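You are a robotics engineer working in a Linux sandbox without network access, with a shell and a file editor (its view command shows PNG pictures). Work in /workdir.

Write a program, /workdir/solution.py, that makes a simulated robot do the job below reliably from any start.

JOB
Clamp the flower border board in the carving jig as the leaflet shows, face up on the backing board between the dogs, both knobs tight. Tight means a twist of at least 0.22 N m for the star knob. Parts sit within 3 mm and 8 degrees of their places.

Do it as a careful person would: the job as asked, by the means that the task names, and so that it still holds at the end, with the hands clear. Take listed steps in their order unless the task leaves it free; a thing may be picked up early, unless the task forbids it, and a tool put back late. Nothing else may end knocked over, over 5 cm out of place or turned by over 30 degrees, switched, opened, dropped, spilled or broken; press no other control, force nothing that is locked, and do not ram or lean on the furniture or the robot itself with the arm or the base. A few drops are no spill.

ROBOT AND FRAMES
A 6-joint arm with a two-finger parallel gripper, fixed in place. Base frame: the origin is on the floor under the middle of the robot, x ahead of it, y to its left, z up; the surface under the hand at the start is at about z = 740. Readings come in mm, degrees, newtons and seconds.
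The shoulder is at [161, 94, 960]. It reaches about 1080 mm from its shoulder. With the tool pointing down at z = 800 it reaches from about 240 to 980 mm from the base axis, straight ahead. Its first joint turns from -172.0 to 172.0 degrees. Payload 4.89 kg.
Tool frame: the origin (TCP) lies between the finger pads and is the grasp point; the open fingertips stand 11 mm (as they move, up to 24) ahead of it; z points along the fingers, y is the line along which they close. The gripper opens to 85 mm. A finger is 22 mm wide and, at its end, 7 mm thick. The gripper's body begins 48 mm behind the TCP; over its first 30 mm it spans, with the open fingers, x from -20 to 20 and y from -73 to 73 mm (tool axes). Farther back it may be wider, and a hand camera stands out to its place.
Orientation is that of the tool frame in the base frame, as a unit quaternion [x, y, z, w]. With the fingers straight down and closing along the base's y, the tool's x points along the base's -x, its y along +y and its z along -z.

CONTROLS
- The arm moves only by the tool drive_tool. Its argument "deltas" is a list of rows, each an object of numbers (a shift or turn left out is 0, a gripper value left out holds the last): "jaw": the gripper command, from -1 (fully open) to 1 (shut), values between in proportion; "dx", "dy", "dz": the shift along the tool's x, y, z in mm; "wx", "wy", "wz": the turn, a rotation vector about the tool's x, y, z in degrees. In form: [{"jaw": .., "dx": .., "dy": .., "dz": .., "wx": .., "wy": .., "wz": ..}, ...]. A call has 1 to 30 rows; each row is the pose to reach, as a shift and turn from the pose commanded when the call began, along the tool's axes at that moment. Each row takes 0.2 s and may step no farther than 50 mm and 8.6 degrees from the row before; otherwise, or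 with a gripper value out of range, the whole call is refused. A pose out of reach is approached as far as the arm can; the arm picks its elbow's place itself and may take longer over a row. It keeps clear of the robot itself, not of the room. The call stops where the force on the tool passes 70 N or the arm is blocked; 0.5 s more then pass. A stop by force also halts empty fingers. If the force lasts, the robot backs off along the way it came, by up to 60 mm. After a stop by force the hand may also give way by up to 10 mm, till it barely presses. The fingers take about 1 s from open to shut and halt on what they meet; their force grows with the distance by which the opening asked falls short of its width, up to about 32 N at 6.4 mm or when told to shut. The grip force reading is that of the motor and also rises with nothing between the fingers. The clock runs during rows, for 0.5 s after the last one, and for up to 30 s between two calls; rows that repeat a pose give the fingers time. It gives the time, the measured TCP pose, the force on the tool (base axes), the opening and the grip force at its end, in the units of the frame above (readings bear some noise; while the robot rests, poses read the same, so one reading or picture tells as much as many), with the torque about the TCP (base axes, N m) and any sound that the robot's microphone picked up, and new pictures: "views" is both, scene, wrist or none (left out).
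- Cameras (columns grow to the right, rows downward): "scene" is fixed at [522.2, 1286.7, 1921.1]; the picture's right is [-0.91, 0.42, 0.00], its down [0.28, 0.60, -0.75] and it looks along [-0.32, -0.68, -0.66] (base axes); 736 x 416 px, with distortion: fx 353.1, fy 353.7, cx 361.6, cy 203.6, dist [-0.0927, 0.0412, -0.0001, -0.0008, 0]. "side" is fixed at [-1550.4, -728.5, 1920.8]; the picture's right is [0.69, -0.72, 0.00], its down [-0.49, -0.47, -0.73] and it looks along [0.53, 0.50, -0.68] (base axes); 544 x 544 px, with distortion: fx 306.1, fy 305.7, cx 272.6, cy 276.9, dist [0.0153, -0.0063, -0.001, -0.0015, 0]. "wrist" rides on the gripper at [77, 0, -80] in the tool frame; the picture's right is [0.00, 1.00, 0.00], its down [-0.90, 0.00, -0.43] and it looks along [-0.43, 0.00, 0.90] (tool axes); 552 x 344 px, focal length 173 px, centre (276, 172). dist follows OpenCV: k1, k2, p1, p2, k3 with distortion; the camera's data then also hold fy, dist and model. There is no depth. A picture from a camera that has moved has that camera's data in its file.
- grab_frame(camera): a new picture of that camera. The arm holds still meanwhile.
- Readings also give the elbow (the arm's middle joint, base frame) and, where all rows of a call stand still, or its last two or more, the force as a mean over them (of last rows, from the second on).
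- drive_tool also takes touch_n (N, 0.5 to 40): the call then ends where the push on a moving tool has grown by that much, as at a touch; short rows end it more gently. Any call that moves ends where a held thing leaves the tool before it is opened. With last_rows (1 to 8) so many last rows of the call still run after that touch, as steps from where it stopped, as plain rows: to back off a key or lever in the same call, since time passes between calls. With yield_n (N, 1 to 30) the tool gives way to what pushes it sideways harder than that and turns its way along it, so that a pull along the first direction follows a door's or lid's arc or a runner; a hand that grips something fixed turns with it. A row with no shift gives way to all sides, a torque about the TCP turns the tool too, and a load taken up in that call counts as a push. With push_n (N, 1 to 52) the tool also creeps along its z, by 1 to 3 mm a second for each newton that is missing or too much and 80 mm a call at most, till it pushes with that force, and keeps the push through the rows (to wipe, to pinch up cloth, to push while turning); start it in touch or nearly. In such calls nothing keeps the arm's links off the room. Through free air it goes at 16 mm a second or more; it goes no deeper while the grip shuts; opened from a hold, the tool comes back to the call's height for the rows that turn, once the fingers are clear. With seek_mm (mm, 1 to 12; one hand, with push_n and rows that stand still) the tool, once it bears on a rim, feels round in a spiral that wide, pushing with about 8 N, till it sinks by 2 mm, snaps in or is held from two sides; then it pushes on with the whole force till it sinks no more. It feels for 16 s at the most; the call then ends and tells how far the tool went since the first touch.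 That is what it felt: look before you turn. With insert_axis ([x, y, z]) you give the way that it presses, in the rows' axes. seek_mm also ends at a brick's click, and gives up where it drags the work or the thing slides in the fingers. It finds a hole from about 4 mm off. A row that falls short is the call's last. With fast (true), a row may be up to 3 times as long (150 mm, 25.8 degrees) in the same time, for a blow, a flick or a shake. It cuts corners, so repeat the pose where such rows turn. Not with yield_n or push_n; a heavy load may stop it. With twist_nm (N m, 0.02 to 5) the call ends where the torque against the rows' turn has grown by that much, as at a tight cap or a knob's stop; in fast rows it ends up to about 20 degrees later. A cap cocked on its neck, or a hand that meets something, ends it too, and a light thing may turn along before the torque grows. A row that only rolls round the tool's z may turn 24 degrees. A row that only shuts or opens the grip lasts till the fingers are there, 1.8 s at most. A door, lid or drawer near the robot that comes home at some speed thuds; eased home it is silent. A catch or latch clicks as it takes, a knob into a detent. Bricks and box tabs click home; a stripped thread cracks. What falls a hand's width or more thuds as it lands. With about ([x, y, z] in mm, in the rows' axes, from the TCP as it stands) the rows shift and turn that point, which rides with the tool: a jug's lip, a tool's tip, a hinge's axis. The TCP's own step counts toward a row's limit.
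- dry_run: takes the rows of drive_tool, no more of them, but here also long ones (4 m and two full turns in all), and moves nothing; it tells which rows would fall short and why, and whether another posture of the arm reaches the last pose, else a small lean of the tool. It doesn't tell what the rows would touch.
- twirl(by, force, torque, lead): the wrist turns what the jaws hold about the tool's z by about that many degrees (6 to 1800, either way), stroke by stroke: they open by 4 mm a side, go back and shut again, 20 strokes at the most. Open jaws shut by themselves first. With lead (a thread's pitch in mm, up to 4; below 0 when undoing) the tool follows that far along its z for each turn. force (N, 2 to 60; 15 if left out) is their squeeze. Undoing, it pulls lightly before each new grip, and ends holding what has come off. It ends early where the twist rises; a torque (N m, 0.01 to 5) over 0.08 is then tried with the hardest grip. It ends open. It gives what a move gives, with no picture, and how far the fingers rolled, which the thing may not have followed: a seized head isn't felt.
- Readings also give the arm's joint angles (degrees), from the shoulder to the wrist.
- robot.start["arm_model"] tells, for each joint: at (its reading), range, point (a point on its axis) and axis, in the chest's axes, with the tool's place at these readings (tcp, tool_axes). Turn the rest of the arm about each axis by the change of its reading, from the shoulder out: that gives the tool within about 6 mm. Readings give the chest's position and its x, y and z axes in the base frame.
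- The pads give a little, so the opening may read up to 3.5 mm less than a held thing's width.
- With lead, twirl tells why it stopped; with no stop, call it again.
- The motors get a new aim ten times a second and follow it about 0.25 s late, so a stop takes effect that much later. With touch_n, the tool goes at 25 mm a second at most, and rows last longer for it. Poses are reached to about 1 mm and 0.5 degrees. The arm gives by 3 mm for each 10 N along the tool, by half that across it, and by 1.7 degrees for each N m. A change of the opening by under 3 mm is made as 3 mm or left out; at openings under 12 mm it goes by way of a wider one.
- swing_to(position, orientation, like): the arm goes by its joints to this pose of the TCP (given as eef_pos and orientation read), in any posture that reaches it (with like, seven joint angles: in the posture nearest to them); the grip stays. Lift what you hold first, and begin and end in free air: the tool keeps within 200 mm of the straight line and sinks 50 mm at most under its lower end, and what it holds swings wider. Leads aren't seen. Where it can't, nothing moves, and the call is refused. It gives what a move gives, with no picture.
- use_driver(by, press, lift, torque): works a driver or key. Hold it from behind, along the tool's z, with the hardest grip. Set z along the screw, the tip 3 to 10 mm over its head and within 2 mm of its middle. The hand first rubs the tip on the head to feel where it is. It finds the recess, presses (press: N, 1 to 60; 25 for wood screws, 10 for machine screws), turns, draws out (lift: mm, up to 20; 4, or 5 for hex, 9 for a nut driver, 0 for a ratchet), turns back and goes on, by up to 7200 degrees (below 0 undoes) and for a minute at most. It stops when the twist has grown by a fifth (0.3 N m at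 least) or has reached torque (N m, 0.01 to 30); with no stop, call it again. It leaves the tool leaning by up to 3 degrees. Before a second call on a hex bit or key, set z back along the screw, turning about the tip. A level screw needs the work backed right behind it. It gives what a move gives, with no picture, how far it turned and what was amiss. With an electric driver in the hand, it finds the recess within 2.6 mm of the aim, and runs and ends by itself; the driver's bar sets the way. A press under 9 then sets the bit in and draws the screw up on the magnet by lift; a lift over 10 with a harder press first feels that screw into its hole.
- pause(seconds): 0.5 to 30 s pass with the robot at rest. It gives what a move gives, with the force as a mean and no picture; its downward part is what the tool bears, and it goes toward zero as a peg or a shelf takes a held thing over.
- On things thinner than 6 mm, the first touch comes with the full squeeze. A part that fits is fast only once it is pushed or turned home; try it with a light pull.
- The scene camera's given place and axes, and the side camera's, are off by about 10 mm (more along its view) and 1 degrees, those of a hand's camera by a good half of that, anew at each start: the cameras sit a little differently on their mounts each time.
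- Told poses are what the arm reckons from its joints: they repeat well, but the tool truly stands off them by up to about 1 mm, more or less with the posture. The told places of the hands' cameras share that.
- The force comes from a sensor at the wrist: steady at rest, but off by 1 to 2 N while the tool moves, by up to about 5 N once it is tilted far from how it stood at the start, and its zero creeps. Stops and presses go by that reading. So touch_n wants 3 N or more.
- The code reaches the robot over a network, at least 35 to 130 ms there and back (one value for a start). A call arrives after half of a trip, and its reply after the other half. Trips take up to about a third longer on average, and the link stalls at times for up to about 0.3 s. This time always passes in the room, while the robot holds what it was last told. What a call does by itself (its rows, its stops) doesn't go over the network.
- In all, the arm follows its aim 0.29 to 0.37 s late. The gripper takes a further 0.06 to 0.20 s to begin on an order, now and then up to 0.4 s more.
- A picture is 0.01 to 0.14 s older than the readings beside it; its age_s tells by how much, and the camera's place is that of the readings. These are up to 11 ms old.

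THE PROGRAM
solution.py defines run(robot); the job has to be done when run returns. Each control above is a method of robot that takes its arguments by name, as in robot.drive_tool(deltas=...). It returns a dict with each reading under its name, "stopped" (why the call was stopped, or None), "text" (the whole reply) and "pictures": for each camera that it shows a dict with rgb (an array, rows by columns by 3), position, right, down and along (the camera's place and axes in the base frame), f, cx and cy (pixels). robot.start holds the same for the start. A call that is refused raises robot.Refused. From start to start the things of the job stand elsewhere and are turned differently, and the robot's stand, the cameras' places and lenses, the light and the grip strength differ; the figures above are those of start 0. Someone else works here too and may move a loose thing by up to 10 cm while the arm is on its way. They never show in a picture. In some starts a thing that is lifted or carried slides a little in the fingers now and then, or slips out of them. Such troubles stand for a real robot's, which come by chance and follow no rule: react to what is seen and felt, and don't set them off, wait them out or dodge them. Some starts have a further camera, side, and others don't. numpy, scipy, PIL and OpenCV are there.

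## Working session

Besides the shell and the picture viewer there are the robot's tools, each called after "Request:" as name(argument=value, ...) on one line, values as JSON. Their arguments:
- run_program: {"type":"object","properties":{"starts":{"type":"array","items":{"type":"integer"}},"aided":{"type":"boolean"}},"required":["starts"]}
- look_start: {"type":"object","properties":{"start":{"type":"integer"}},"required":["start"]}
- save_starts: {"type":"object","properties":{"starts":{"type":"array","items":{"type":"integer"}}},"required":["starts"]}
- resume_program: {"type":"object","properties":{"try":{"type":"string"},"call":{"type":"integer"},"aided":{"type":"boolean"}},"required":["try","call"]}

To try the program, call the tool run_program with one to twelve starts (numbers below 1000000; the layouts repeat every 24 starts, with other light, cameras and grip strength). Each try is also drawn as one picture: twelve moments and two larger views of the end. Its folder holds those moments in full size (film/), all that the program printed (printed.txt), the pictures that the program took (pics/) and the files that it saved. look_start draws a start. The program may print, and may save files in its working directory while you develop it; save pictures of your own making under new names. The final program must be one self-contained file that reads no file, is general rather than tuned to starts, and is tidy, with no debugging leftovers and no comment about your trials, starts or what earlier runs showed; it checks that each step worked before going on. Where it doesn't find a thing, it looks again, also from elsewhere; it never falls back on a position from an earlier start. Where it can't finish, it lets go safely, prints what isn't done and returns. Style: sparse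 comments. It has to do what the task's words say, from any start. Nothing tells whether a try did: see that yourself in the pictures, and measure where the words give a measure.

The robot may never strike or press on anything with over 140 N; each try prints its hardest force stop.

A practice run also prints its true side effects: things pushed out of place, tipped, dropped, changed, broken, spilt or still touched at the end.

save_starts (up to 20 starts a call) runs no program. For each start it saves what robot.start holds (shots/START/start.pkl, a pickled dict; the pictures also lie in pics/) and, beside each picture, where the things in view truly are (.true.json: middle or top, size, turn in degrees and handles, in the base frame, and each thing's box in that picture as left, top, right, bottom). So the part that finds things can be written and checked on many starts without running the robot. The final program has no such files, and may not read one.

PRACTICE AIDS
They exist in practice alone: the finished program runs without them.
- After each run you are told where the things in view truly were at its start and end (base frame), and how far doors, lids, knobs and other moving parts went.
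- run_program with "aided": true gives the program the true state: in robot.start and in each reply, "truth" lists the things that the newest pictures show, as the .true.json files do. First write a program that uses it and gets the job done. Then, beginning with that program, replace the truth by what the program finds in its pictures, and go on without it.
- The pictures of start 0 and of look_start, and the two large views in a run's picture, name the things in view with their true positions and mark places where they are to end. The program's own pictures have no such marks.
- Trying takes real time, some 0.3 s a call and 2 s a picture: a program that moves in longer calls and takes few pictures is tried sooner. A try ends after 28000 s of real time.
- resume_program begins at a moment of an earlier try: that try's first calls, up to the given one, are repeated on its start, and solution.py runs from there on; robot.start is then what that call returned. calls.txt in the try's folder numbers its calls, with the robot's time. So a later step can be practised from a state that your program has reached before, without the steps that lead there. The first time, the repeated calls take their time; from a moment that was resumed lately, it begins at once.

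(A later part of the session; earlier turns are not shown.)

```bash
cd /workdir; mkdir -p dev; cat > dev/base.py <<'EOF'
import numpy as np, cv2, pickle, json
from scipy.spatial.transform import Rotation as Rot

def rz(a):
    return Rot.from_euler('z', a, degrees=True).as_matrix()
DOWN = np.diag([-1.0, 1.0, -1.0])

class Arm:
    def __init__(s, robot):
        s.robot = robot; s.r = robot.start; s.log = []
    @property
    def p(s): return np.array(s.r['eef_pos'], float)
    @property
    def R(s): return Rot.from_quat(s.r['orientation']).as_matrix()
    def move(s, p, R=None, jaw=None, step=40, astep=8, hold=1, **kw):
        p = np.array(p, float)
        while True:
            p0, R0 = s.p, s.R
            R1 = R0 if R is None else R
            d = R0.T @ (p - p0); w = Rot.from_matrix(R0.T @ R1).as_rotvec(degrees=True)
            n = int(max(1, np.ceil(np.linalg.norm(d) / step), np.ceil(np.linalg.norm(w) / astep)))
            m = min(n, 30 - hold)
            fr = [(i + 1) / n for i in range(m)]
            fr += [fr[-1]] * hold
            rows = [dict(zip(('dx', 'dy', 'dz', 'wx', 'wy', 'wz'), [float(x) for x in np.r_[d * f, w * f]])) for f in fr]
            if jaw is not None:
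                for r in rows: r['jaw'] = jaw
            s.r = s.robot.drive_tool(deltas=rows, **kw)
            if m == n or s.r['stopped']: return s.r
    def shot(s, name=None):
        r = s.robot.grab_frame(camera='wrist')
        pic = r['pictures']['wrist']
        s.log.append(dict(name=name, pic=pic, p=s.p, R=s.R, truth=r.get('truth'), width=s.r['gripper_width']))
        return pic
    def save(s):
        pickle.dump(s.log, open('log.pkl', 'wb'))
EOF
cat dev/base.py > solution.py; cat >> solution.py <<'EOF'

def run(robot):
    a = Arm(robot)
    T = robot.start['truth']
    print(type(T)); print(T)
    things = T['things'] if isinstance(T, dict) and 'things' in T else T
    dogs = {tuple(t['centre']): t for t in things if t['name'] == 'bench dog'}
    o = np.mean([k for k in dogs], 0); o[2] = 740
    yaw = list(dogs.values())[0]['yaw']
    J = rz(yaw)
    W = lambda x, y, z: o + J @ np.array([x, y, z], float)
    R = J @ rz(-90) @ DOWN
    def tilt(R, t): return R @ Rot.from_euler('y', -t, degrees=True).as_matrix()
    print(a.move(W(-205, 100, 300), R)['text']); a.shot()
    for x in (-400, -290, -180):
        print(a.move(W(x, -60, 230), tilt(R, 25))['text']); a.shot()
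    for x in (-180, -290, -400):
        print(a.move(W(x, -110, 150), tilt(R, 15))['text']); a.shot()
    a.move(W(-400, 0, 200), R)
    for x in (-400, -300, -200, -100, 0):
        print(a.move(W(x, -30, 130), R)['text']); a.shot()
    a.save()
EOF
```

```text
(no output)
```

Request:
run_program(starts=[0], aided=true)

```text
start 0: the program ran to its end; ended at 22 s after 25 calls; force stops 0; side effects: none; picture: runs/004_start0/film.png
truly, at the start (base frame, mm): pale backing board middle [709.0, -13.0, 748.0], turned -138.0 degrees; flower border board middle [526.0, -169.0, 750.0], turned -128.0 degrees; bench dog middle [870.0, 46.0, 771.0], turned 45.0 degrees; bench dog middle [909.0, 8.0, 771.0], turned 45.0 degrees; bench dog middle [947.0, -31.0, 771.0], turned 45.0 degrees; bench dog middle [985.0, -69.0, 771.0], turned 45.0 degrees; clamp bar middle [656.0, -409.0, 748.0], turned 165.0 degrees; clamp bar middle [492.0, -393.0, 748.0], turned 51.0 degrees; star knob middle [568.0, -277.0, 751.0], turned 140.0 degrees; star knob middle [785.0, -336.0, 751.0], turned 80.0 degrees
truly, at the end (base frame, mm): pale backing board middle [709.0, -13.0, 748.0], turned -138.0 degrees; flower border board middle [526.0, -169.0, 750.0], turned -128.0 degrees; bench dog middle [870.0, 46.0, 771.0], turned 45.0 degrees; bench dog middle [909.0, 8.0, 771.0], turned 45.0 degrees; bench dog middle [947.0, -31.0, 771.0], turned 45.0 degrees; bench dog middle [985.0, -69.0, 771.0], turned 45.0 degrees; clamp bar middle [656.0, -409.0, 748.0], turned 165.0 degrees; clamp bar middle [492.0, -393.0, 748.0], turned 51.0 degrees; star knob middle [568.0, -277.0, 751.0], turned 140.0 degrees; star knob middle [785.0, -336.0, 751.0], turned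 80.0 degrees; carving jig leaflet middle [953.0, -404.0, 873.0], turned -128.0 degrees
0.917, -0.048, 0.122]
ft_force: [0.5, 0.2, 0.0]
ft_torque: [-0.04, 0.05, 0.0]
gripper_width: 85.1
grasp_force: 0.1
joint angles: [-39.1, 36.8, 0.0, 84.3, 136.1, 91.2, 5.3]
elbow: [262.0, -155.1, 1301.1]
joints allow a turn about the tool's z of: [170.0, -180.0]
chest position: [-0.0, -0.2, 959.8]
chest axes: [[1.0, -0.0001, 0.0], [0.0001, 1.0, 0.0], [0.0, 0.0, 1.0]]
t: 15.4
eef_pos: [666.2, -315.6, 870.3]
orientation: [0.384, 0.924, 0.001, 0.0]
ft_force: [0.2, -0.1, 0.0]
ft_torque: [0.0, 0.04, 0.0]
gripper_width: 85.1
grasp_force: 0.2
joint angles: [-38.9, 33.5, 0.0, 87.5, 120.9, 89.8, 6.3]
elbow: [246.8, -141.9, 1315.0]
joints allow a turn about the tool's z of: [160.0, -180.0]
chest position: [-0.0, -0.2, 959.8]
chest axes: [[1.0, 0.0, 0.0], [0.0, 1.0, 0.0], [0.0, 0.0, 1.0]]
t: 16.9
eef_pos: [736.9, -244.1, 869.7]
orientation: [0.384, 0.924, 0.001, 0.0]
ft_force: [0.0, -0.4, 0.1]
ft_torque: [0.04, 0.01, -0.01]
gripper_width: 85.1
grasp_force: 0.1
joint angles: [-30.6, 37.9, 0.0, 80.1, 117.9, 89.9, 14.5]
elbow: [287.8, -127.0, 1295.0]
joints allow a turn about the tool's z of: [160.0, -190.0]
chest position: [-0.0, -0.2, 959.8]
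chest axes: [[1.0, 0.0001, 0.0], [-0.0001, 1.0, 0.0], [0.0, 0.0, 1.0]]
t: 18.4
eef_pos: [806.8, -173.8, 869.9]
orientation: [0.38, 0.925, 0.0, -0.001]
ft_force: [0.0, 0.1, 0.3]
ft_torque: [-0.01, 0.0, -0.01]
gripper_width: 85.1
grasp_force: 0.0
joint angles: [-23.2, 44.0, 0.0, 69.1, 112.9, 90.0, 21.5]
elbow: [333.8, -109.8, 1266.0]
joints allow a turn about the tool's z of: [150.0, -190.0]
chest position: [-0.0, -0.2, 959.8]
chest axes: [[1.0, 0.0001, 0.0], [-0.0001, 1.0, 0.0], [0.0, 0.0, 1.0]]
t: 20.0
eef_pos: [878.6, -103.3, 869.9]
orientation: [0.384, 0.923, -0.002, 0.001]
ft_force: [0.1, -0.4, 0.0]
ft_torque: [0.05, 0.0, 0.0]
gripper_width: 85.1
grasp_force: 0.1
joint angles: [-16.5, 52.3, 0.0, 53.7, 106.2, 90.2, 28.7]
elbow: [385.0, -88.9, 1220.1]
joints allow a turn about the tool's z of: [140.0, -200.0]
chest position: [-0.0, -0.2, 959.8]
chest axes: [[1.0, 0.0001, 0.0], [-0.0001, 1.0, 0.0], [0.0, 0.0, 1.0]]
t: 21.5
eef_pos: [948.6, -33.1, 870.3]
orientation: [0.38, 0.925, 0.001, 0.0]
ft_force: [0.3, -0.2, 0.1]
ft_torque: [0.02, 0.04, 0.0]
gripper_width: 85.1
grasp_force: 0.1
joint angles: [-10.8, 65.7, 0.0, 27.7, 93.5, 89.9, 33.8]
elbow: [442.0, -66.2, 1134.9]
joints allow a turn about the tool's z of: [140.0, -210.0]
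chest position: [-0.0, -0.2, 959.8]
chest axes: [[1.0, 0.0001, 0.0], [-0.0001, 1.0, 0.0], [0.0, 0.0, 1.0]]
```

```bash
cd /workdir; ls runs/004_start0 runs/004_start0/pics; head -c 1500 runs/004_start0/printed.txt; python3 -c "
import pickle,numpy as np,cv2
L=pickle.load(open('runs/004_start0/log.pkl','rb'))
ims=[cv2.resize(cv2.rotate(l['pic']['rgb'][:,:,::-1],cv2.ROTATE_180),None,fx=1.6,fy=1.6,interpolation=cv2.INTER_CUBIC) for l in L]
cv2.imwrite('v/a.png',np.vstack([np.hstack(ims[i:i+2]) for i in (1,3,5)]))
cv2.imwrite('v/b.png',np.vstack([np.hstack([ims[0],ims[7]])]+[np.hstack(ims[i:i+2]) for i in (8,10)]))
"
```

```text
runs/004_start0:
calls.txt
film
film.png
log.pkl
pics
printed.txt
solution.py

runs/004_start0/pics:
000_scene.json
000_scene.png
000_side.json
000_side.png
000_wrist.json
000_wrist.png
002_wrist.json
002_wrist.png
004_wrist.json
004_wrist.png
007_wrist.json
007_wrist.png
009_wrist.json
009_wrist.png
011_wrist.json
011_wrist.png
013_wrist.json
013_wrist.png
016_wrist.json
016_wrist.png
019_wrist.json
019_wrist.png
021_wrist.json
021_wrist.png
024_wrist.json
024_wrist.png
026_wrist.json
026_wrist.png
028_wrist.json
028_wrist.png
<class 'list'>
[{'name': 'pale backing board', 'centre': [709.0, -13.0, 748.0], 'size': [220.0, 56.0, 16.0], 'yaw': -138.0, 'tilt': 0, 'foot_top_z': [740.0, 756.0]}, {'name': 'flower border board', 'centre': [526.0, -169.0, 750.0], 'size': [220.0, 56.0, 20.0], 'yaw': -128.0, 'tilt': 0, 'foot_top_z': [740.0, 760.0]}, {'name': 'bench dog', 'centre': [870.0, 46.0, 771.0], 'size': [24.0, 24.0, 50.0], 'yaw': 45.0, 'tilt': 0, 'foot_top_z': [746.0, 796.0]}, {'name': 'bench dog', 'centre': [909.0, 8.0, 771.0], 'size': [24.0, 24.0, 50.0], 'yaw': 45.0, 'tilt': 0, 'foot_top_z': [746.0, 796.0]}, {'name': 'bench dog', 'centre': [947.0, -31.0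, 771.0], 'size': [24.0, 24.0, 50.0], 'yaw': 45.0, 'tilt': 0, 'foot_top_z': [746.0, 796.0]}, {'name': 'bench dog', 'centre': [985.0, -69.0, 771.0], 'size': [24.0, 24.0, 50.0], 'yaw': 45.0, 'tilt': 0, 'foot_top_z': [746.0, 796.0]}, {'name': 'clamp bar', 'centre': [656.0, -409.0, 748.0], 'size': [60.0, 28.0, 16.0], 'yaw': 165.0, 'tilt': 0, 'foot_top_z': [740.0, 756.0]}, {'name': 'clamp bar', 'centre': [492.0, -393.0, 748.0], 'size': [60.0, 28.0, 16.0], 'yaw': 51.0, 'tilt': 0, 'foot_top_z': [740.0, 756.0]}, {'name': 'star knob', 'centre': [568.0, -277.0, 751.0], 'size': [34.0, 40.0, 22.0], 'yaw': 140.0, 'tilt': 0, 'foot_top_z': [740.0, 762.0]}, {'name': 'star knob', 'centre': [785.0, -336.0, 751.0], 'size': [34.0, 40.0, 22.0], 'yaw': 80.0, 'tilt': 0, 'foot_top_z': [740.0, 762.0]}]
t: 2.5
eef_pos: [712.6, -84.7, 1039.4]
orientation: [0.384, 0.924, 0.002, -
```

View /workdir/v/a.png

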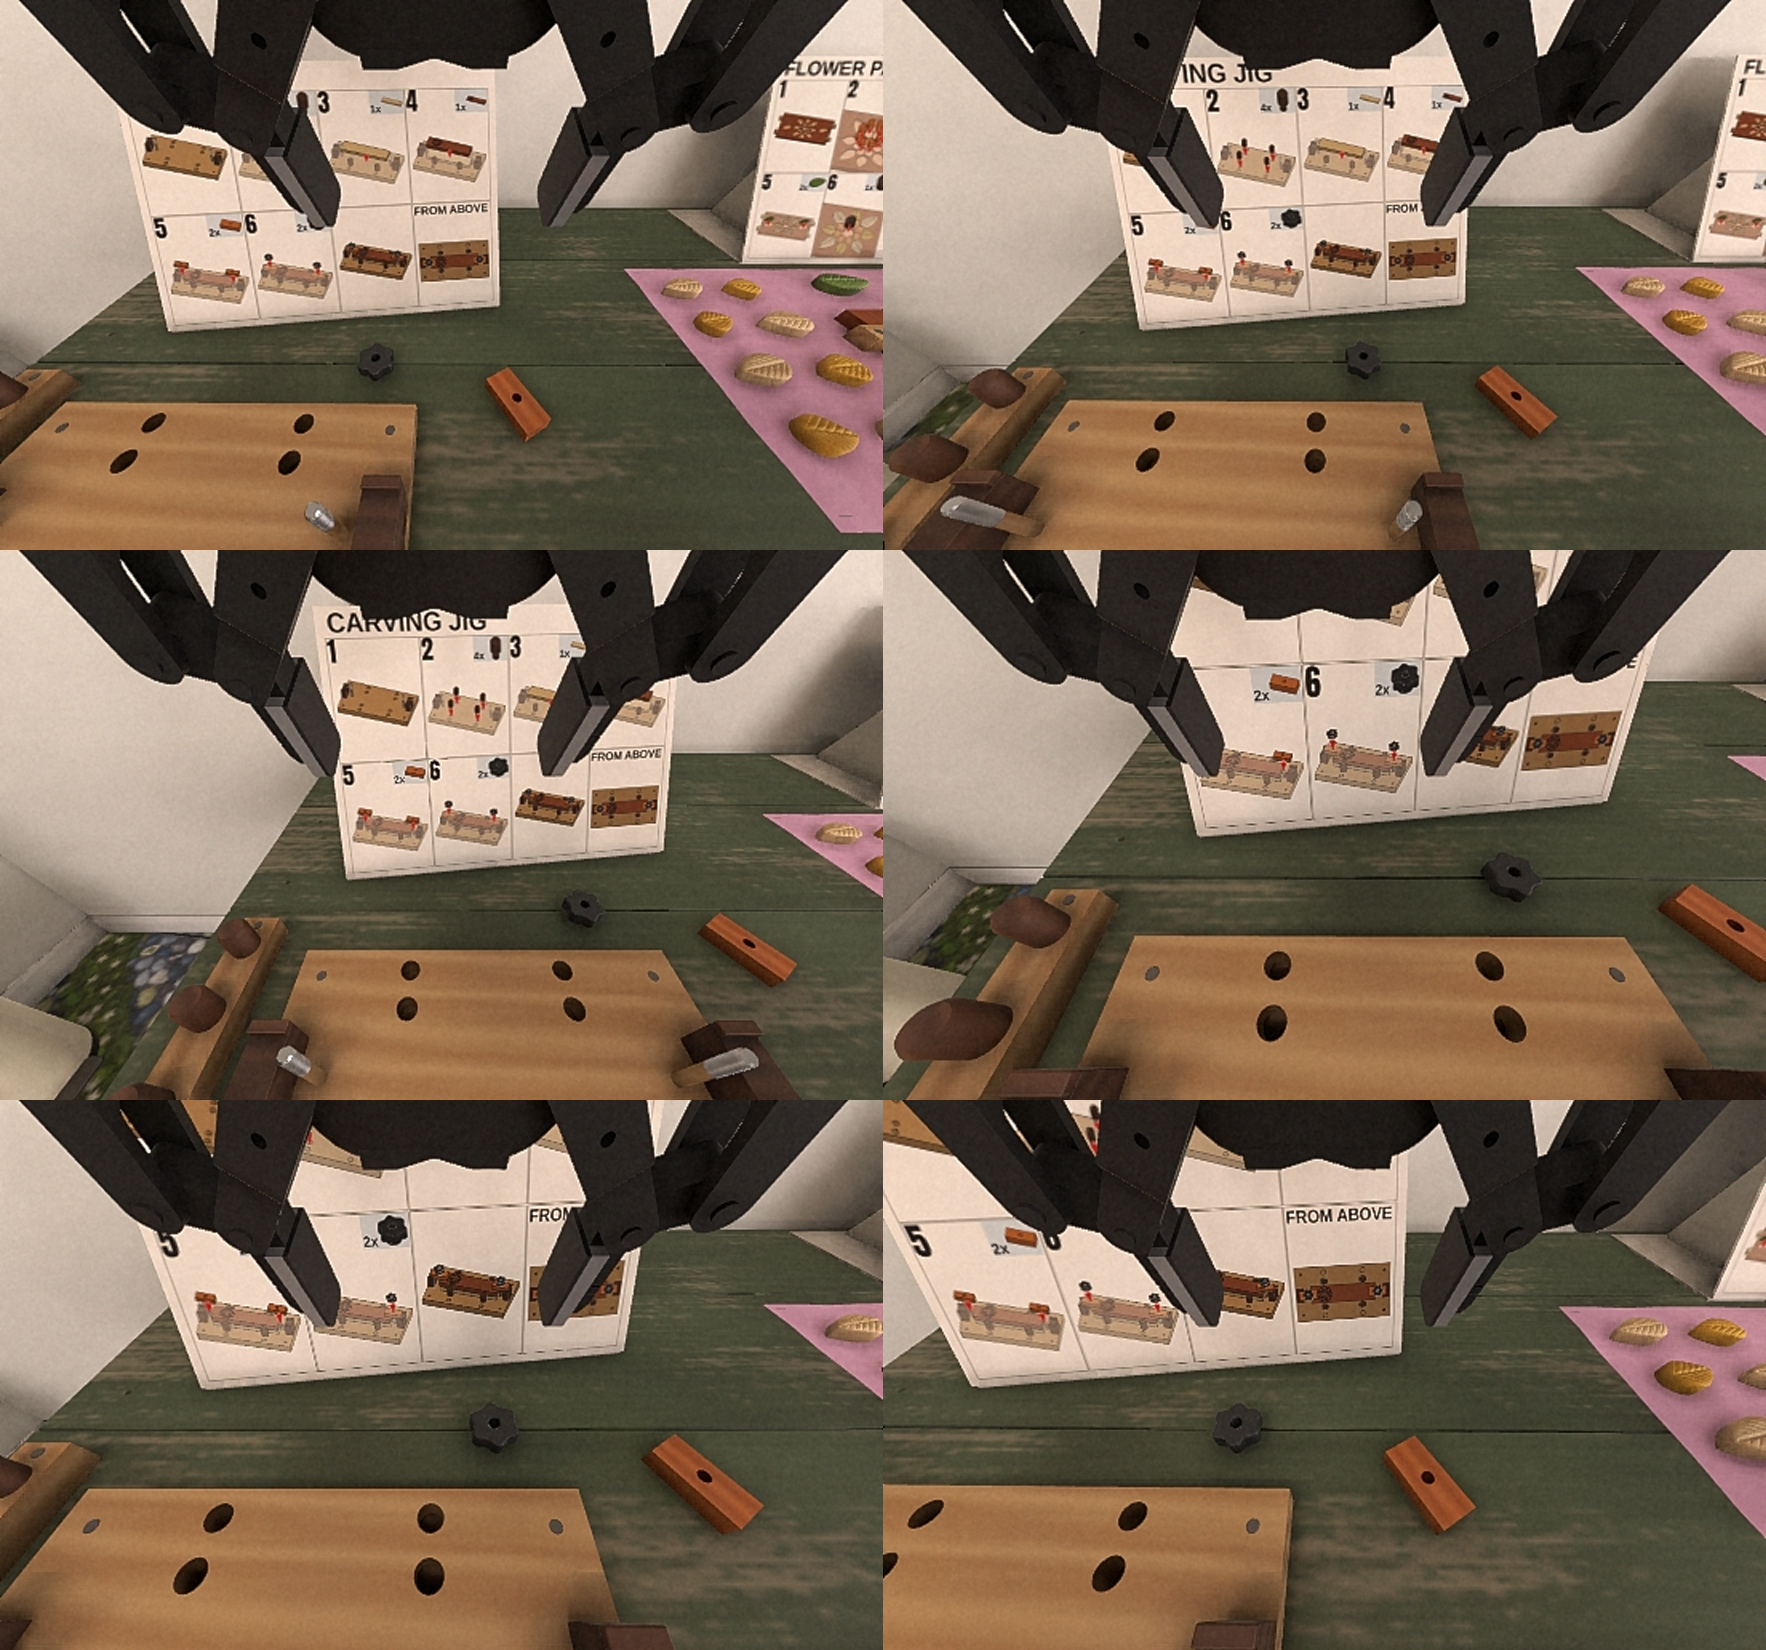

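View /workdir/v/b.png

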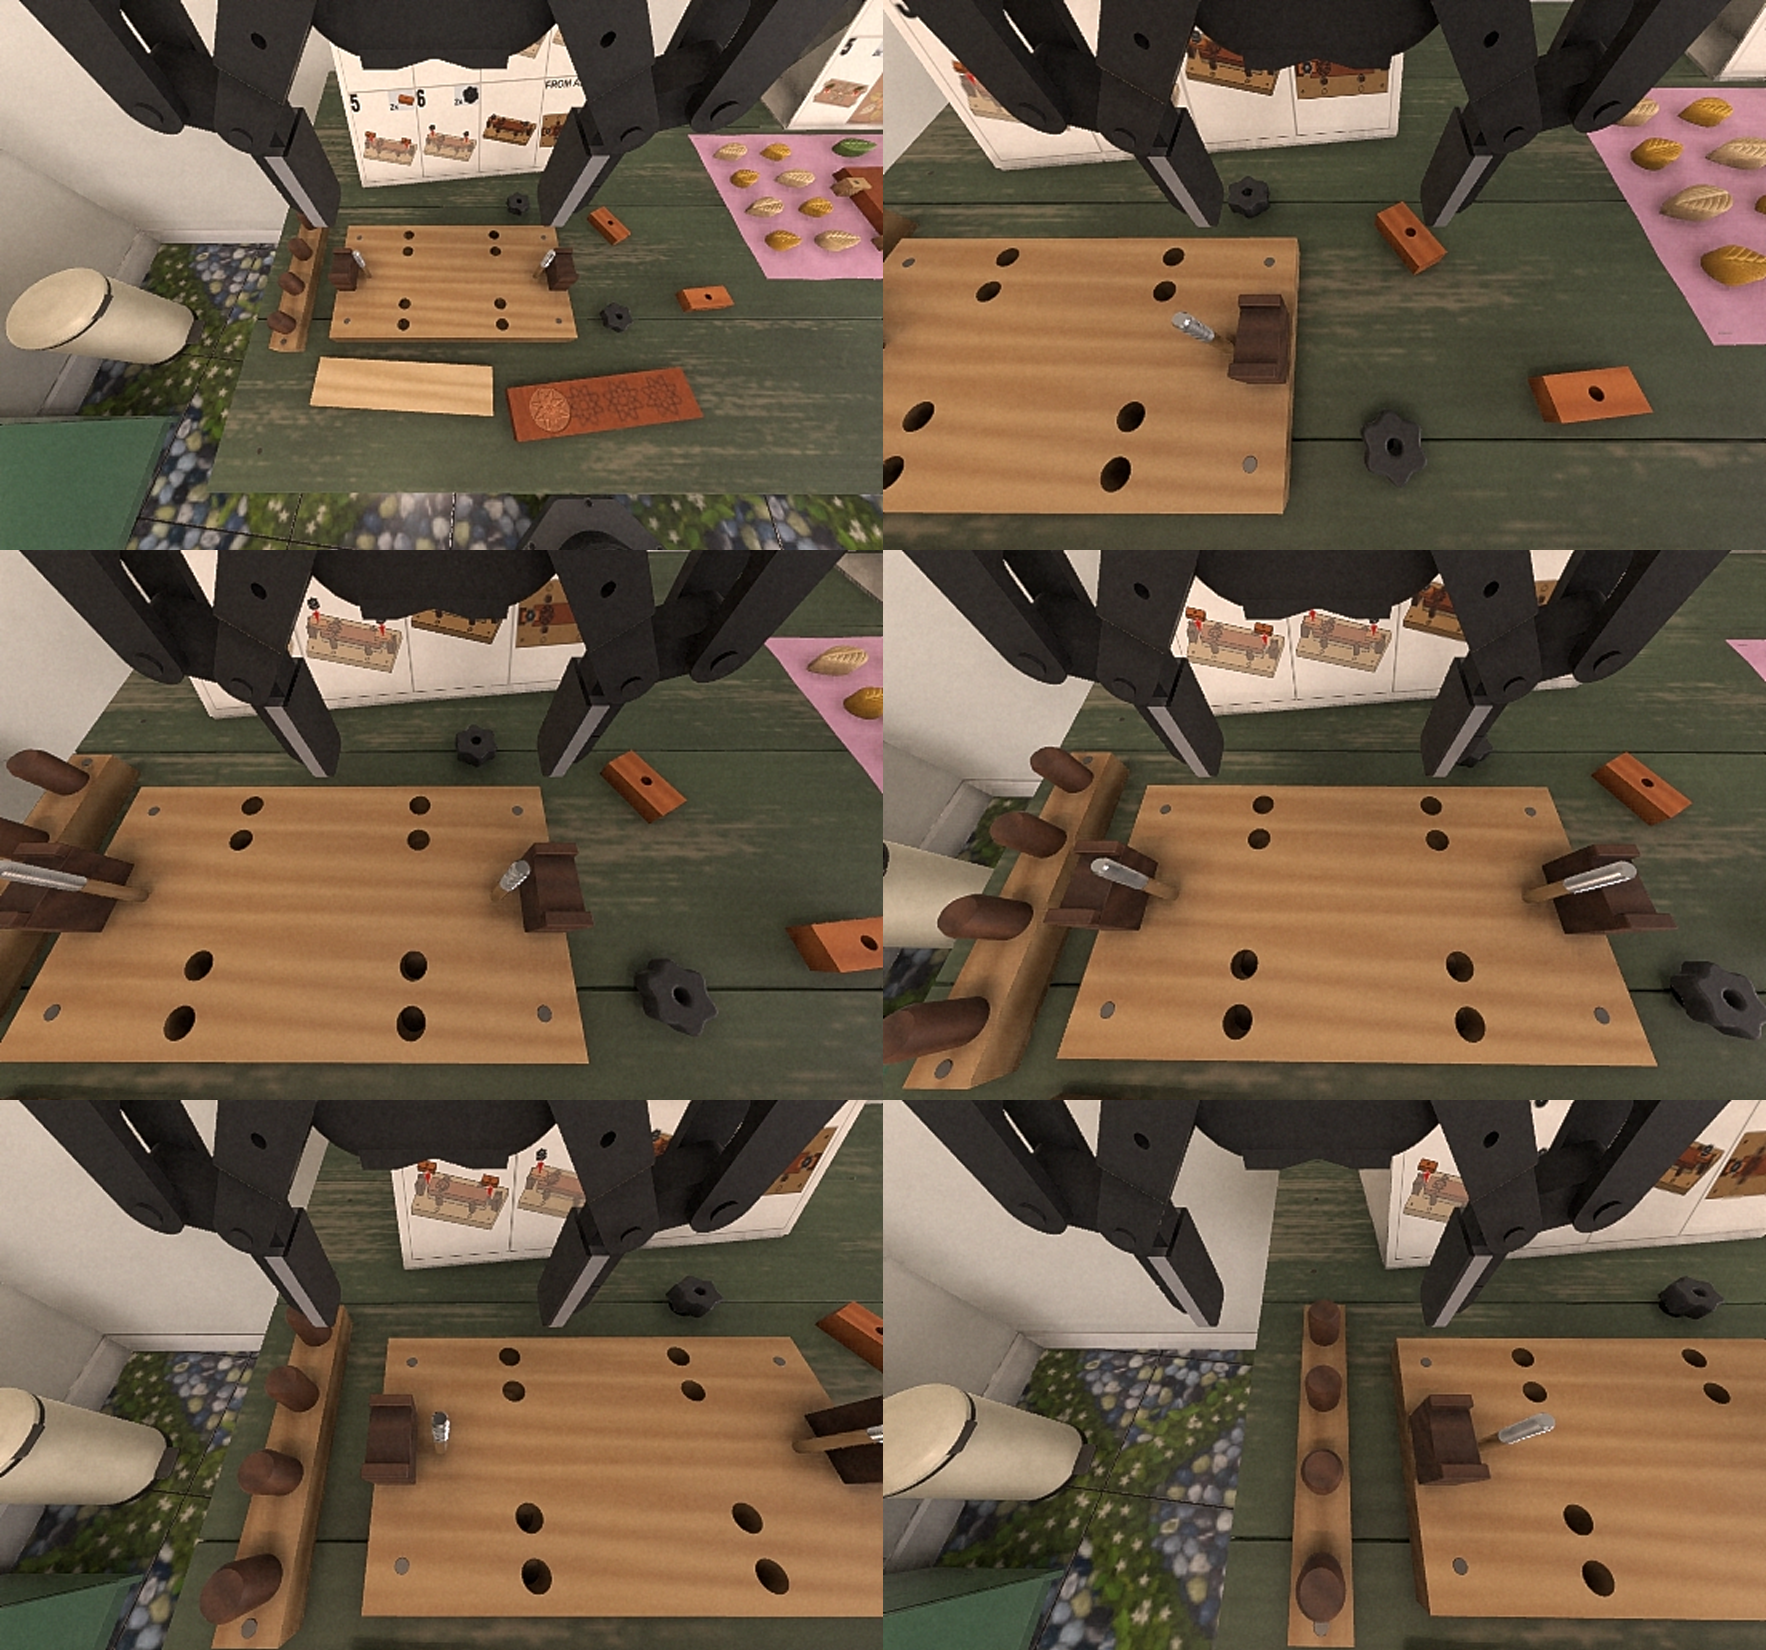

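```bash
cd /workdir; cat dev/base.py > solution.py; cat >> solution.py <<'EOF'

def run(robot):
    a = Arm(robot)
    things = robot.start['truth']
    dogs = {tuple(t['centre']): t for t in things if t['name'] == 'bench dog'}
    o = np.mean([k for k in dogs], 0); o[2] = 740
    yaw = list(dogs.values())[0]['yaw']
    J = rz(yaw)
    W = lambda x, y, z: o + J @ np.array([x, y, z], float)
    R = J @ rz(-90) @ DOWN
    def tilt(R, t): return R @ Rot.from_euler('y', -t, degrees=True).as_matrix()
    a.move(W(-205, 100, 300), R); a.shot()
    # leaflet
    for x, y, z in ((-400,-165,105),(-310,-175,105),(-215,-180,105),(-215,-255,205),(-310,-245,205),(-400,-235,205)):
        r = a.move(W(x, y, z), tilt(R, 25)); a.shot('leaf'); print(r['stopped'], r['ft_force'])
    a.move(W(-300, 0, 220), R)
    for ang, x, y, z in ((0,-190,-40,200),(45,-190,0,170),(90,-190,0,200),(90,-300,0,130),(90,-100,0,130),(135,-200,0,170),(90,-200,0,260),(0,-200,0,260),(-45,-200,0,170),(-90,-200,0,200),(-90,-100,0,130),(-90,-300,0,130),(-90,-250,0,130)):
        r = a.move(W(x, y, z), rz(ang) @ R); a.shot('jig'); print(r['stopped'], r['joint angles'])
    a.move(W(-300, 0, 220), R)
    for x, y, z, t in ((-200,0,150,30),(-70,40,90,45),(-320,40,90,45),(-200,0,200,-20)):
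        r = a.move(W(x, y, z), tilt(R, t)); a.shot('jig'); print(r['stopped'], r['joint angles'])
    a.move(W(-300, 0, 220), R)
    for j in (-0.5, 0, 0.4, 1):
        r = a.move(a.p, jaw=j, hold=6); a.shot('jaw'); print(j, r['gripper_width'], r['grasp_force'])
    a.save()
EOF
```

```text
(no output)
```

Request:
run_program(starts=[12], aided=true)

```text
start 12: the program ran to its end; ended at 67 s after 59 calls; force stops 0; side effects: none; picture: runs/005_start12/film.png
truly, at the start (base frame, mm): pale backing board middle [517.0, -25.0, 748.0], turned -137.0 degrees; flower border board middle [371.0, -206.0, 750.0], turned 86.0 degrees; bench dog middle [694.0, 11.0, 771.0], turned 45.0 degrees; bench dog middle [732.0, -28.0, 771.0], turned 45.0 degrees; bench dog middle [770.0, -66.0, 771.0], turned 45.0 degrees; bench dog middle [808.0, -104.0, 771.0], turned 45.0 degrees; clamp bar middle [554.0, -518.0, 748.0], turned -40.0 degrees; clamp bar middle [436.0, -436.0, 748.0], turned 177.0 degrees; star knob middle [460.0, -368.0, 751.0], turned 51.0 degrees; star knob middle [562.0, -410.0, 751.0], turned -14.0 degrees; short petal middle [268.0, -614.0, 748.0], turned -143.0 degrees; long petal middle [314.0, -660.0, 748.0], turned 57.0 degrees; long petal middle [208.0, -675.0, 748.0], turned -137.0 degrees; short petal middle [360.0, -706.0, 748.0], turned -124.0 degrees; short petal middle [254.0, -721.0, 748.0], turned 50.0 degrees
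truly, at the end (base frame, mm): pale backing board middle [517.0, -25.0, 748.0], turned -137.0 degrees; flower border board middle [371.0, -206.0, 750.0], turned 86.0 degrees; bench dog middle [694.0, 11.0, 771.0], turned 45.0 degrees; bench dog middle [732.0, -28.0, 771.0], turned 45.0 degrees; bench dog middle [770.0, -66.0, 771.0], turned 45.0 degrees; bench dog middle [808.0, -104.0, 771.0], turned 45.0 degrees; clamp bar middle [554.0, -518.0, 748.0], turned -40.0 degrees; clamp bar middle [436.0, -436.0, 748.0], turned 177.0 degrees; star knob middle [460.0, -368.0, 751.0], turned 51.0 degrees; star knob middle [562.0, -410.0, 751.0], turned -14.0 degrees; carving jig leaflet middle [804.0, -379.0, 873.0], turned -135.0 degrees
None [-0.6, -0.1, 0.7]
None [-0.4, 0.0, 0.6]
None [-0.9, 0.0, 0.3]
None [-0.5, -0.2, -0.1]
None [-0.4, 0.0, 0.2]
None [0.1, 0.3, -0.3]
None [-32.1, 21.5, 0.0, 94.8, 116.2, 90.2, 12.7]
None [-31.3, 19.0, 0.0, 103.3, 122.5, 90.0, -30.9]
None [-31.3, 17.0, 0.0, 100.9, 117.8, 90.0, -76.2]
None [-42.7, 17.6, 0.0, 112.6, 130.0, 89.9, -88.0]
None [-23.0, 27.5, 0.0, 97.6, 125.2, 90.0, -67.8]
None [-32.2, 18.5, 0.0, 104.1, 122.5, 90.3, -122.4]
None [-32.2, 13.1, 0.0, 96.4, 109.5, 90.1, -77.3]
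None [-32.2, 13.2, 0.0, 96.4, 109.5, 90.0, 12.8]
None [-32.4, 18.5, 0.0, 104.1, 122.5, 89.6, 57.8]
None [-32.1, 16.4, 0.0, 101.9, 118.4, 90.1, 102.8]
None [-22.9, 27.4, 0.0, 97.6, 125.1, 90.1, 112.0]
None [-42.9, 17.5, 0.0, 112.7, 129.9, 89.6, 92.5]
None [-37.1, 19.5, 0.0, 109.9, 129.6, 90.3, 97.8]
None [-28.9, 18.0, 0.0, 124.7, 171.4, 98.0, 14.0]
None [-9.5, 36.6, 0.0, 121.8, 197.8, 114.4, 26.6]
None [-44.5, 31.3, 0.0, 145.6, 221.6, 90.4, 0.6]
None [-33.8, 25.3, 0.0, 86.0, 91.8, 86.4, 10.6]
-0.5 64.4 0.1
0 42.5 0.1
0.4 25.2 0.1
1 0.0 33.3
```

```bash
cd /workdir; python3 -c "
import pickle,numpy as np,cv2
L=pickle.load(open('runs/005_start12/log.pkl','rb'))
ims=[cv2.resize(cv2.rotate(l['pic']['rgb'][:,:,::-1],cv2.ROTATE_180)[50:290,150:400],None,fx=2.4,fy=2.4,interpolation=cv2.INTER_CUBIC) for l in L if l['name']=='leaf']
cv2.imwrite('v/a.png',np.vstack([np.hstack(ims[3:6]),np.hstack(ims[2::-1])]))
"
```

```text
(no output)
```

View /workdir/v/a.png

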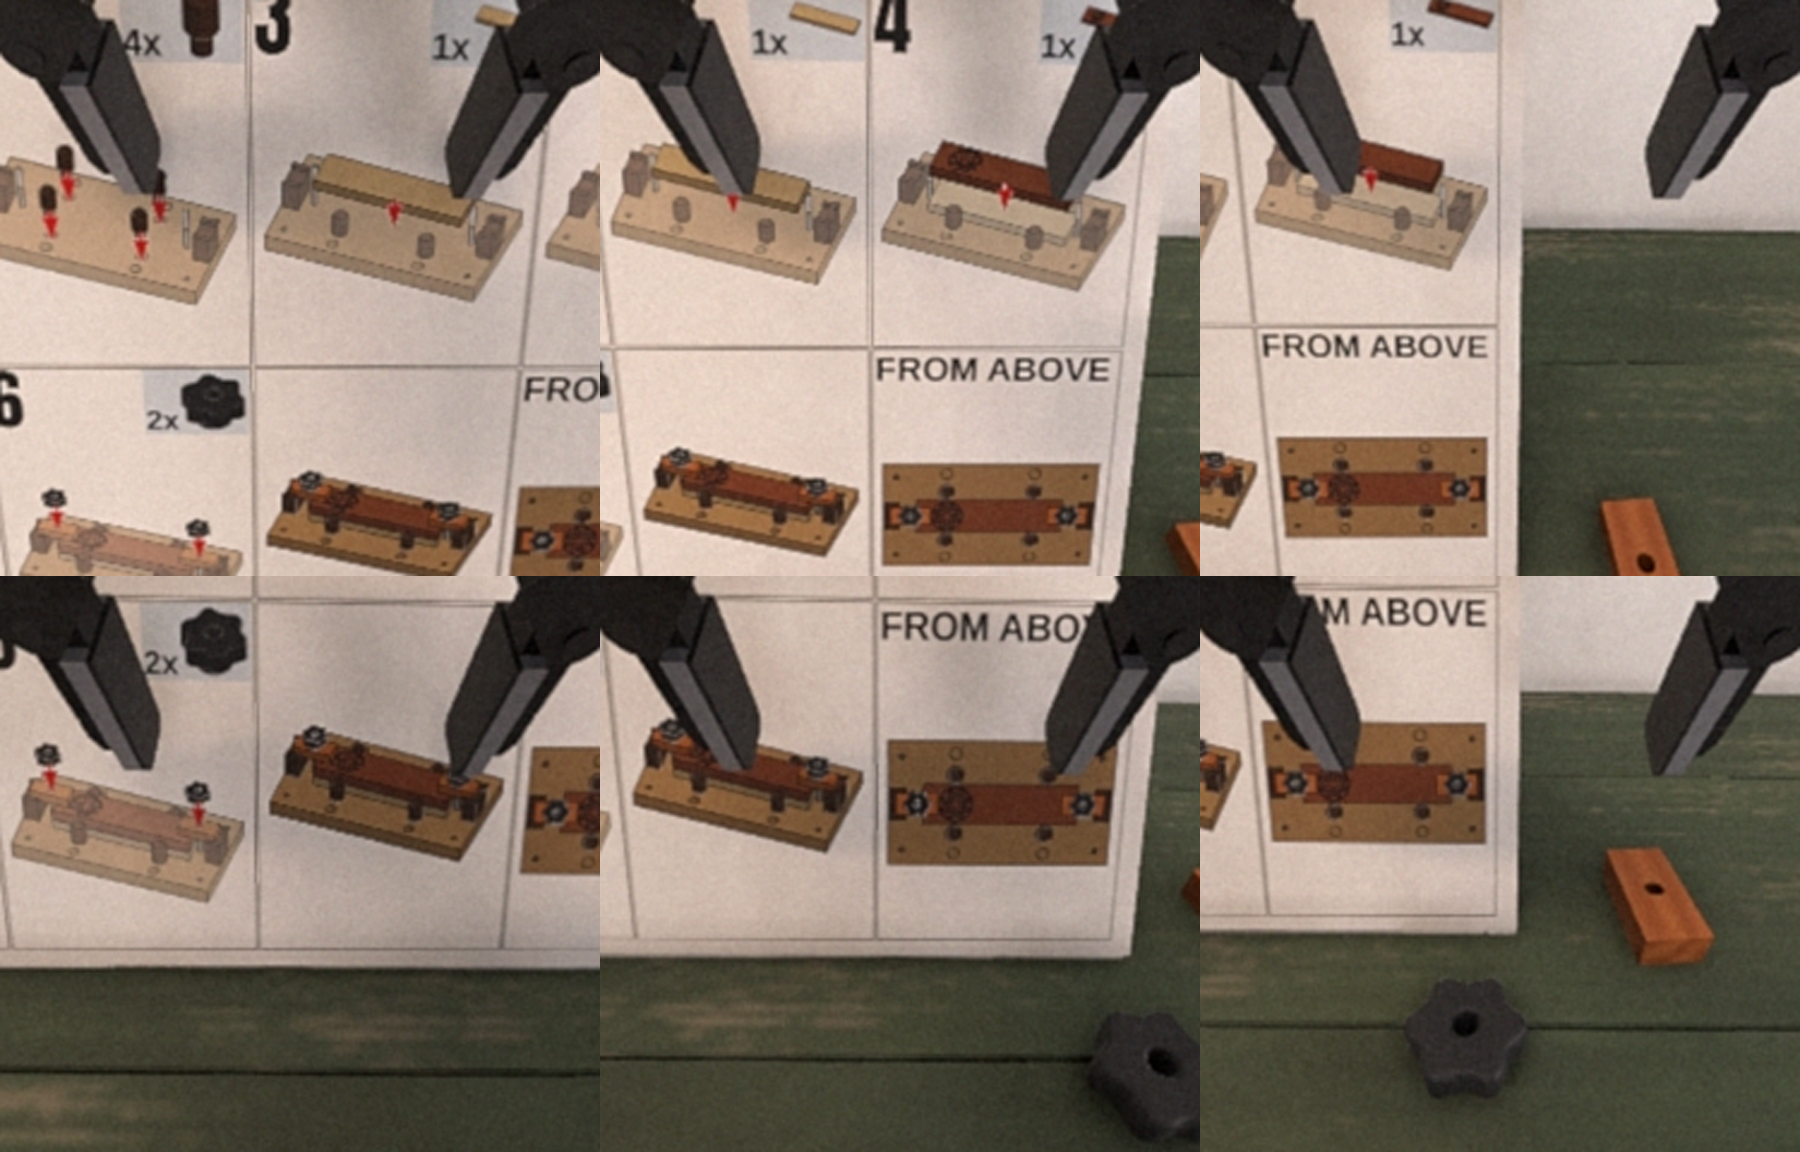

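View /workdir/runs/005_start12/film.png

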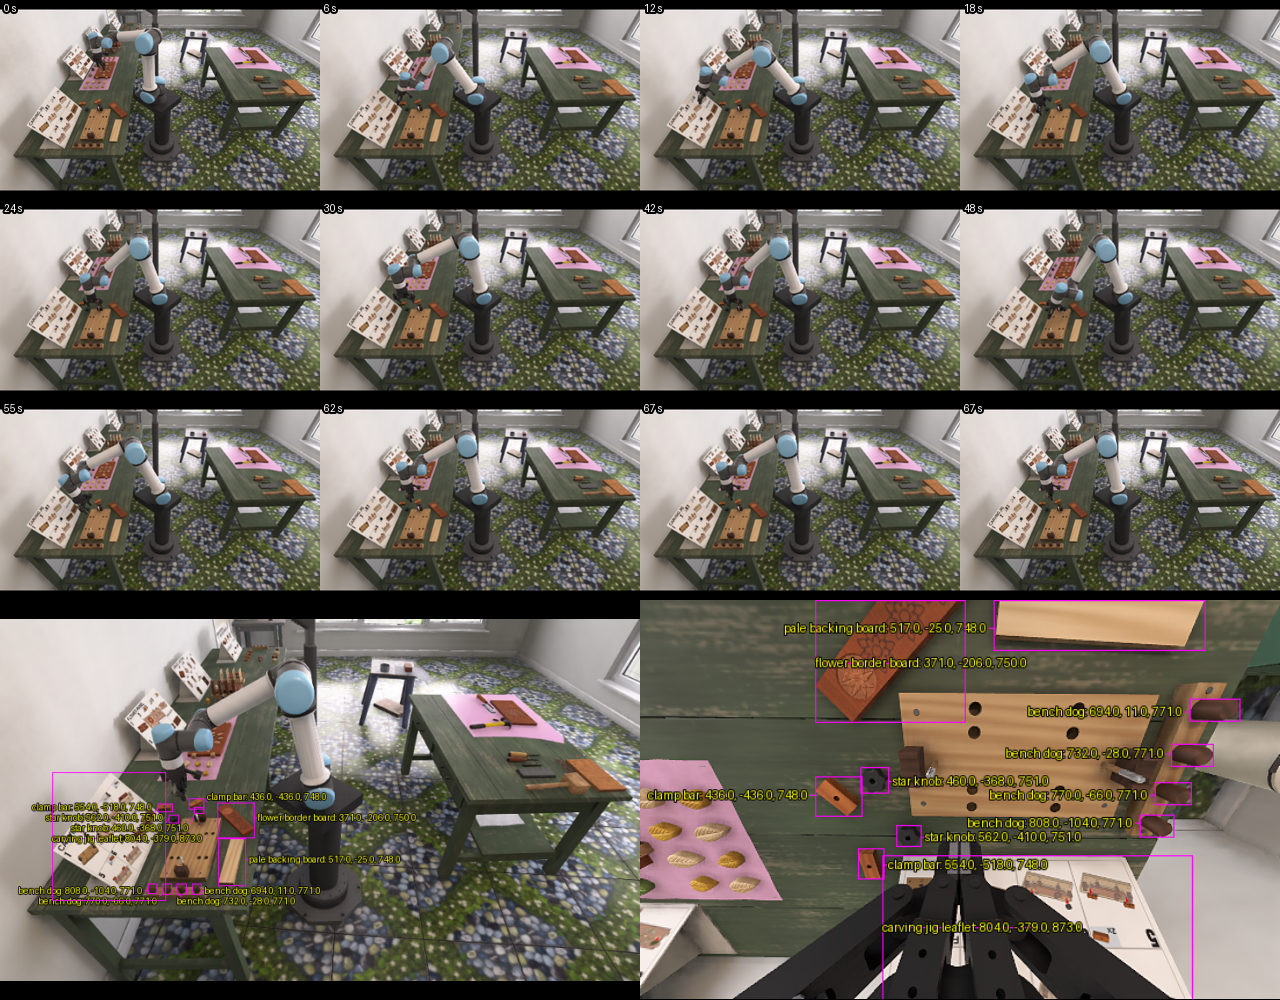

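```bash
cd /workdir; cat > dev/ba0.py <<'EOF'
import sys; sys.path.insert(0,'dev')
from base import *
from scipy.optimize import least_squares
L=pickle.load(open('runs/005_start12/log.pkl','rb'))
o=np.array([751,-46.75,740]);J=rz(45)
def cam(l,x=np.zeros(6)):
    p=l['pic'];C=np.array([p['right'],p['down'],p['along']]).T
    return np.array(p['position'])+C@x[:3], C@Rot.from_rotvec(x[3:],degrees=True).as_matrix()
def proj(l,P,x=np.zeros(6),f=None):
    c,C=cam(l,x);q=(P-c)@C;p=l['pic']
    return q[...,:2]/q[...,2:]*(f or p['f'])+[p['cx'],p['cy']]
def back(l,uv,z,x=np.zeros(6)):
    c,C=cam(l,x);p=l['pic']
    d=np.c_[(np.atleast_2d(uv)-[p['cx'],p['cy']])/p['f'],np.ones(len(np.atleast_2d(uv)))]@C.T
    return c+d*((z-c[2])/d[:,2])[:,None]
if __name__=='__main__':
  for l in L:
    if l['name']!='jig':continue
    p=l['pic'];R=l['R'];print((R.T@(np.array(p['position'])-l['p'])).round(1),(R.T@np.array(p['along'])).round(4),p['age_s'])
    g=cv2.GaussianBlur(p['rgb'][:,:,0].astype(np.float32),(0,0),0.8)
    bg=cv2.medianBlur(p['rgb'][:,:,0].copy(),41).astype(np.float32)
    n,lab,st,ce=cv2.connectedComponentsWithStats((g<0.55*bg).astype(np.uint8))
    pts=[]
    for i in range(1,n):
        if 25<st[i,4]<600 and st[i,4]>0.6*st[i,2]*st[i,3]:
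            q=(back(l,ce[i],764)[0]-o)@J
            if -380<q[0]<-20 and abs(q[1])<100: pts.append(q[:2].round(1).tolist())
    print('   ',sorted(pts))
EOF
python3 dev/ba0.py
```

```text
[ 76.4  -0.3 -79.8] [-0.43    0.0027  0.9029] 0.04
    [[-360.2, -15.4], [-355.5, 15.3], [-280.2, -36.5], [-280.1, -64.7], [-279.2, 43.9], [-279.0, 71.9], [-151.9, -66.8], [-151.8, -38.1], [-151.3, 42.8], [-151.2, 71.1], [-76.7, -18.5]]
[ 76.9  -0.5 -79.8] [-0.4303  0.0014  0.9027] 0.033
    [[-276.8, -61.3], [-276.4, -33.4], [-275.9, 47.1], [-275.6, 75.4], [-148.4, -63.4], [-148.3, -34.9], [-147.5, 45.9], [-147.1, 74.5], [-70.1, -15.0]]
[ 77.2  -0.5 -79.8] [-4.304e-01  4.000e-04  9.026e-01] 0.025
    [[-275.2, -56.7], [-275.0, -28.5], [-274.2, 52.2], [-274.1, 80.5], [-146.8, -58.3], [-146.6, -29.9], [-145.5, 51.4], [-145.3, 79.8], [-67.3, 25.2], [-66.5, -2.9], [-39.2, 59.0]]
[ 76.9  -0.3 -79.9] [-4.299e-01  1.000e-04  9.029e-01] 0.044
    [[-340.4, 34.1], [-277.2, -58.1], [-277.2, -29.9], [-276.0, 50.7], [-275.5, 79.3], [-202.9, 93.2], [-148.4, -59.5], [-147.9, -31.5], [-146.0, 50.1], [-145.6, 78.7], [-66.0, -4.0], [-62.0, 23.1]]
[ 76.8  -0.7 -79.8] [-4.288e-01  8.000e-04  9.035e-01] 0.046
    [[-146.5, -57.4], [-146.2, -29.3], [-145.5, 51.3], [-145.3, 79.5], [-72.3, -3.0], [-69.6, 27.1]]
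[ 77.5  -0.2 -79.7] [-4.304e-01  2.000e-04  9.026e-01] 0.039
    [[-278.0, -53.2], [-277.8, -24.8], [-277.3, 56.4], [-277.2, 85.1], [-150.3, -54.0], [-150.0, -25.9], [-148.6, 83.8], [-148.4, 55.6]]
[ 77.1  -0.2 -79.6] [-4.318e-01 -1.000e-04  9.020e-01] 0.032
    [[-346.6, 29.4], [-346.3, -1.5], [-274.8, -56.3], [-274.8, -27.8], [-273.9, 52.7], [-273.9, 81.3], [-146.4, -57.7], [-145.8, -29.6], [-145.1, 52.2], [-145.1, 80.1], [-65.3, 25.1], [-64.5, -2.8], [-38.3, 55.1]]
[ 76.5  -0.7 -79.8] [-0.4294  0.0033  0.9031] 0.019
    [[-355.2, 12.2], [-280.8, -64.9], [-280.6, -36.4], [-279.6, 44.0], [-279.2, 72.8], [-152.5, -66.8], [-151.8, -38.5], [-151.1, 43.1], [-150.8, 71.6]]
[ 76.3  -0.  -79.9] [-0.4277  0.0023  0.9039] 0.045
    [[-366.7, 97.2], [-359.0, -5.0], [-286.5, -63.1], [-286.1, -34.4], [-284.5, 46.4], [-284.3, 74.4], [-157.6, -64.8], [-157.4, -36.2], [-156.8, 45.3], [-156.6, 73.3]]
[ 76.7   0.4 -79.6] [-0.4299  0.001   0.9028] 0.038
    [[-374.4, -3.1], [-373.2, 25.7], [-289.0, -58.9], [-288.8, -30.7], [-287.9, 50.0], [-287.5, 78.6], [-160.2, -59.9], [-159.9, -31.7], [-159.3, 49.0], [-158.9, 77.0]]
[ 76.5   0.4 -79.8] [-0.4291 -0.0012  0.9033] 0.033
    [[-369.3, 25.9], [-368.9, -1.0], [-288.7, -57.3], [-287.8, -28.9], [-286.5, 52.1], [-285.8, 80.3], [-158.8, -58.6], [-158.5, -30.2], [-157.3, 50.5], [-156.8, 78.4], [-99.2, 30.4]]
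[ 76.7   0.3 -79.6] [-0.4302  0.0019  0.9027] 0.026
    [[-368.9, 26.7], [-366.0, -2.3], [-289.5, -59.0], [-289.1, -30.5], [-288.3, 49.6], [-288.0, 77.7], [-163.1, -59.3], [-162.8, -31.6], [-162.4, 48.5], [-162.3, 75.9]]
[ 76.5   0.1 -79.9] [-4.276e-01  7.000e-04  9.040e-01] 0.022
    [[-375.0, 26.6], [-370.0, -1.8], [-335.4, 89.2], [-289.0, -58.7], [-288.7, -30.1], [-287.6, 50.1], [-287.0, 78.3], [-160.5, -59.6], [-160.3, -31.2], [-159.9, 49.0], [-159.8, 76.8]]
[ 77.1  -0.4 -79.5] [-0.43    0.0011  0.9028] 0.038
    [[-282.0, -67.8], [-281.8, -38.7], [-281.3, 43.1], [-281.1, 71.7], [-151.4, -41.0], [-151.2, -69.9], [-151.2, 42.5], [-151.1, 71.4]]
[ 76.7  -0.3 -79.3] [-0.4302  0.      0.9028] 0.023
    [[-155.3, 40.0], [-79.1, 10.2]]
[ 76.8  -0.3 -79.5] [-0.4302  0.002   0.9027] 0.048
    [[-280.6, 68.3], [-280.4, 37.2]]
[ 76.5  -0.6 -80. ] [-0.4302  0.0026  0.9027] 0.028
    [[-356.8, 16.7], [-281.6, -62.0], [-281.1, -33.8], [-280.3, 46.2], [-279.9, 74.3], [-153.6, -35.8], [-153.5, -64.2], [-152.6, 72.7], [-152.4, 44.9], [-92.5, -66.8], [-79.0, 13.2]]
```

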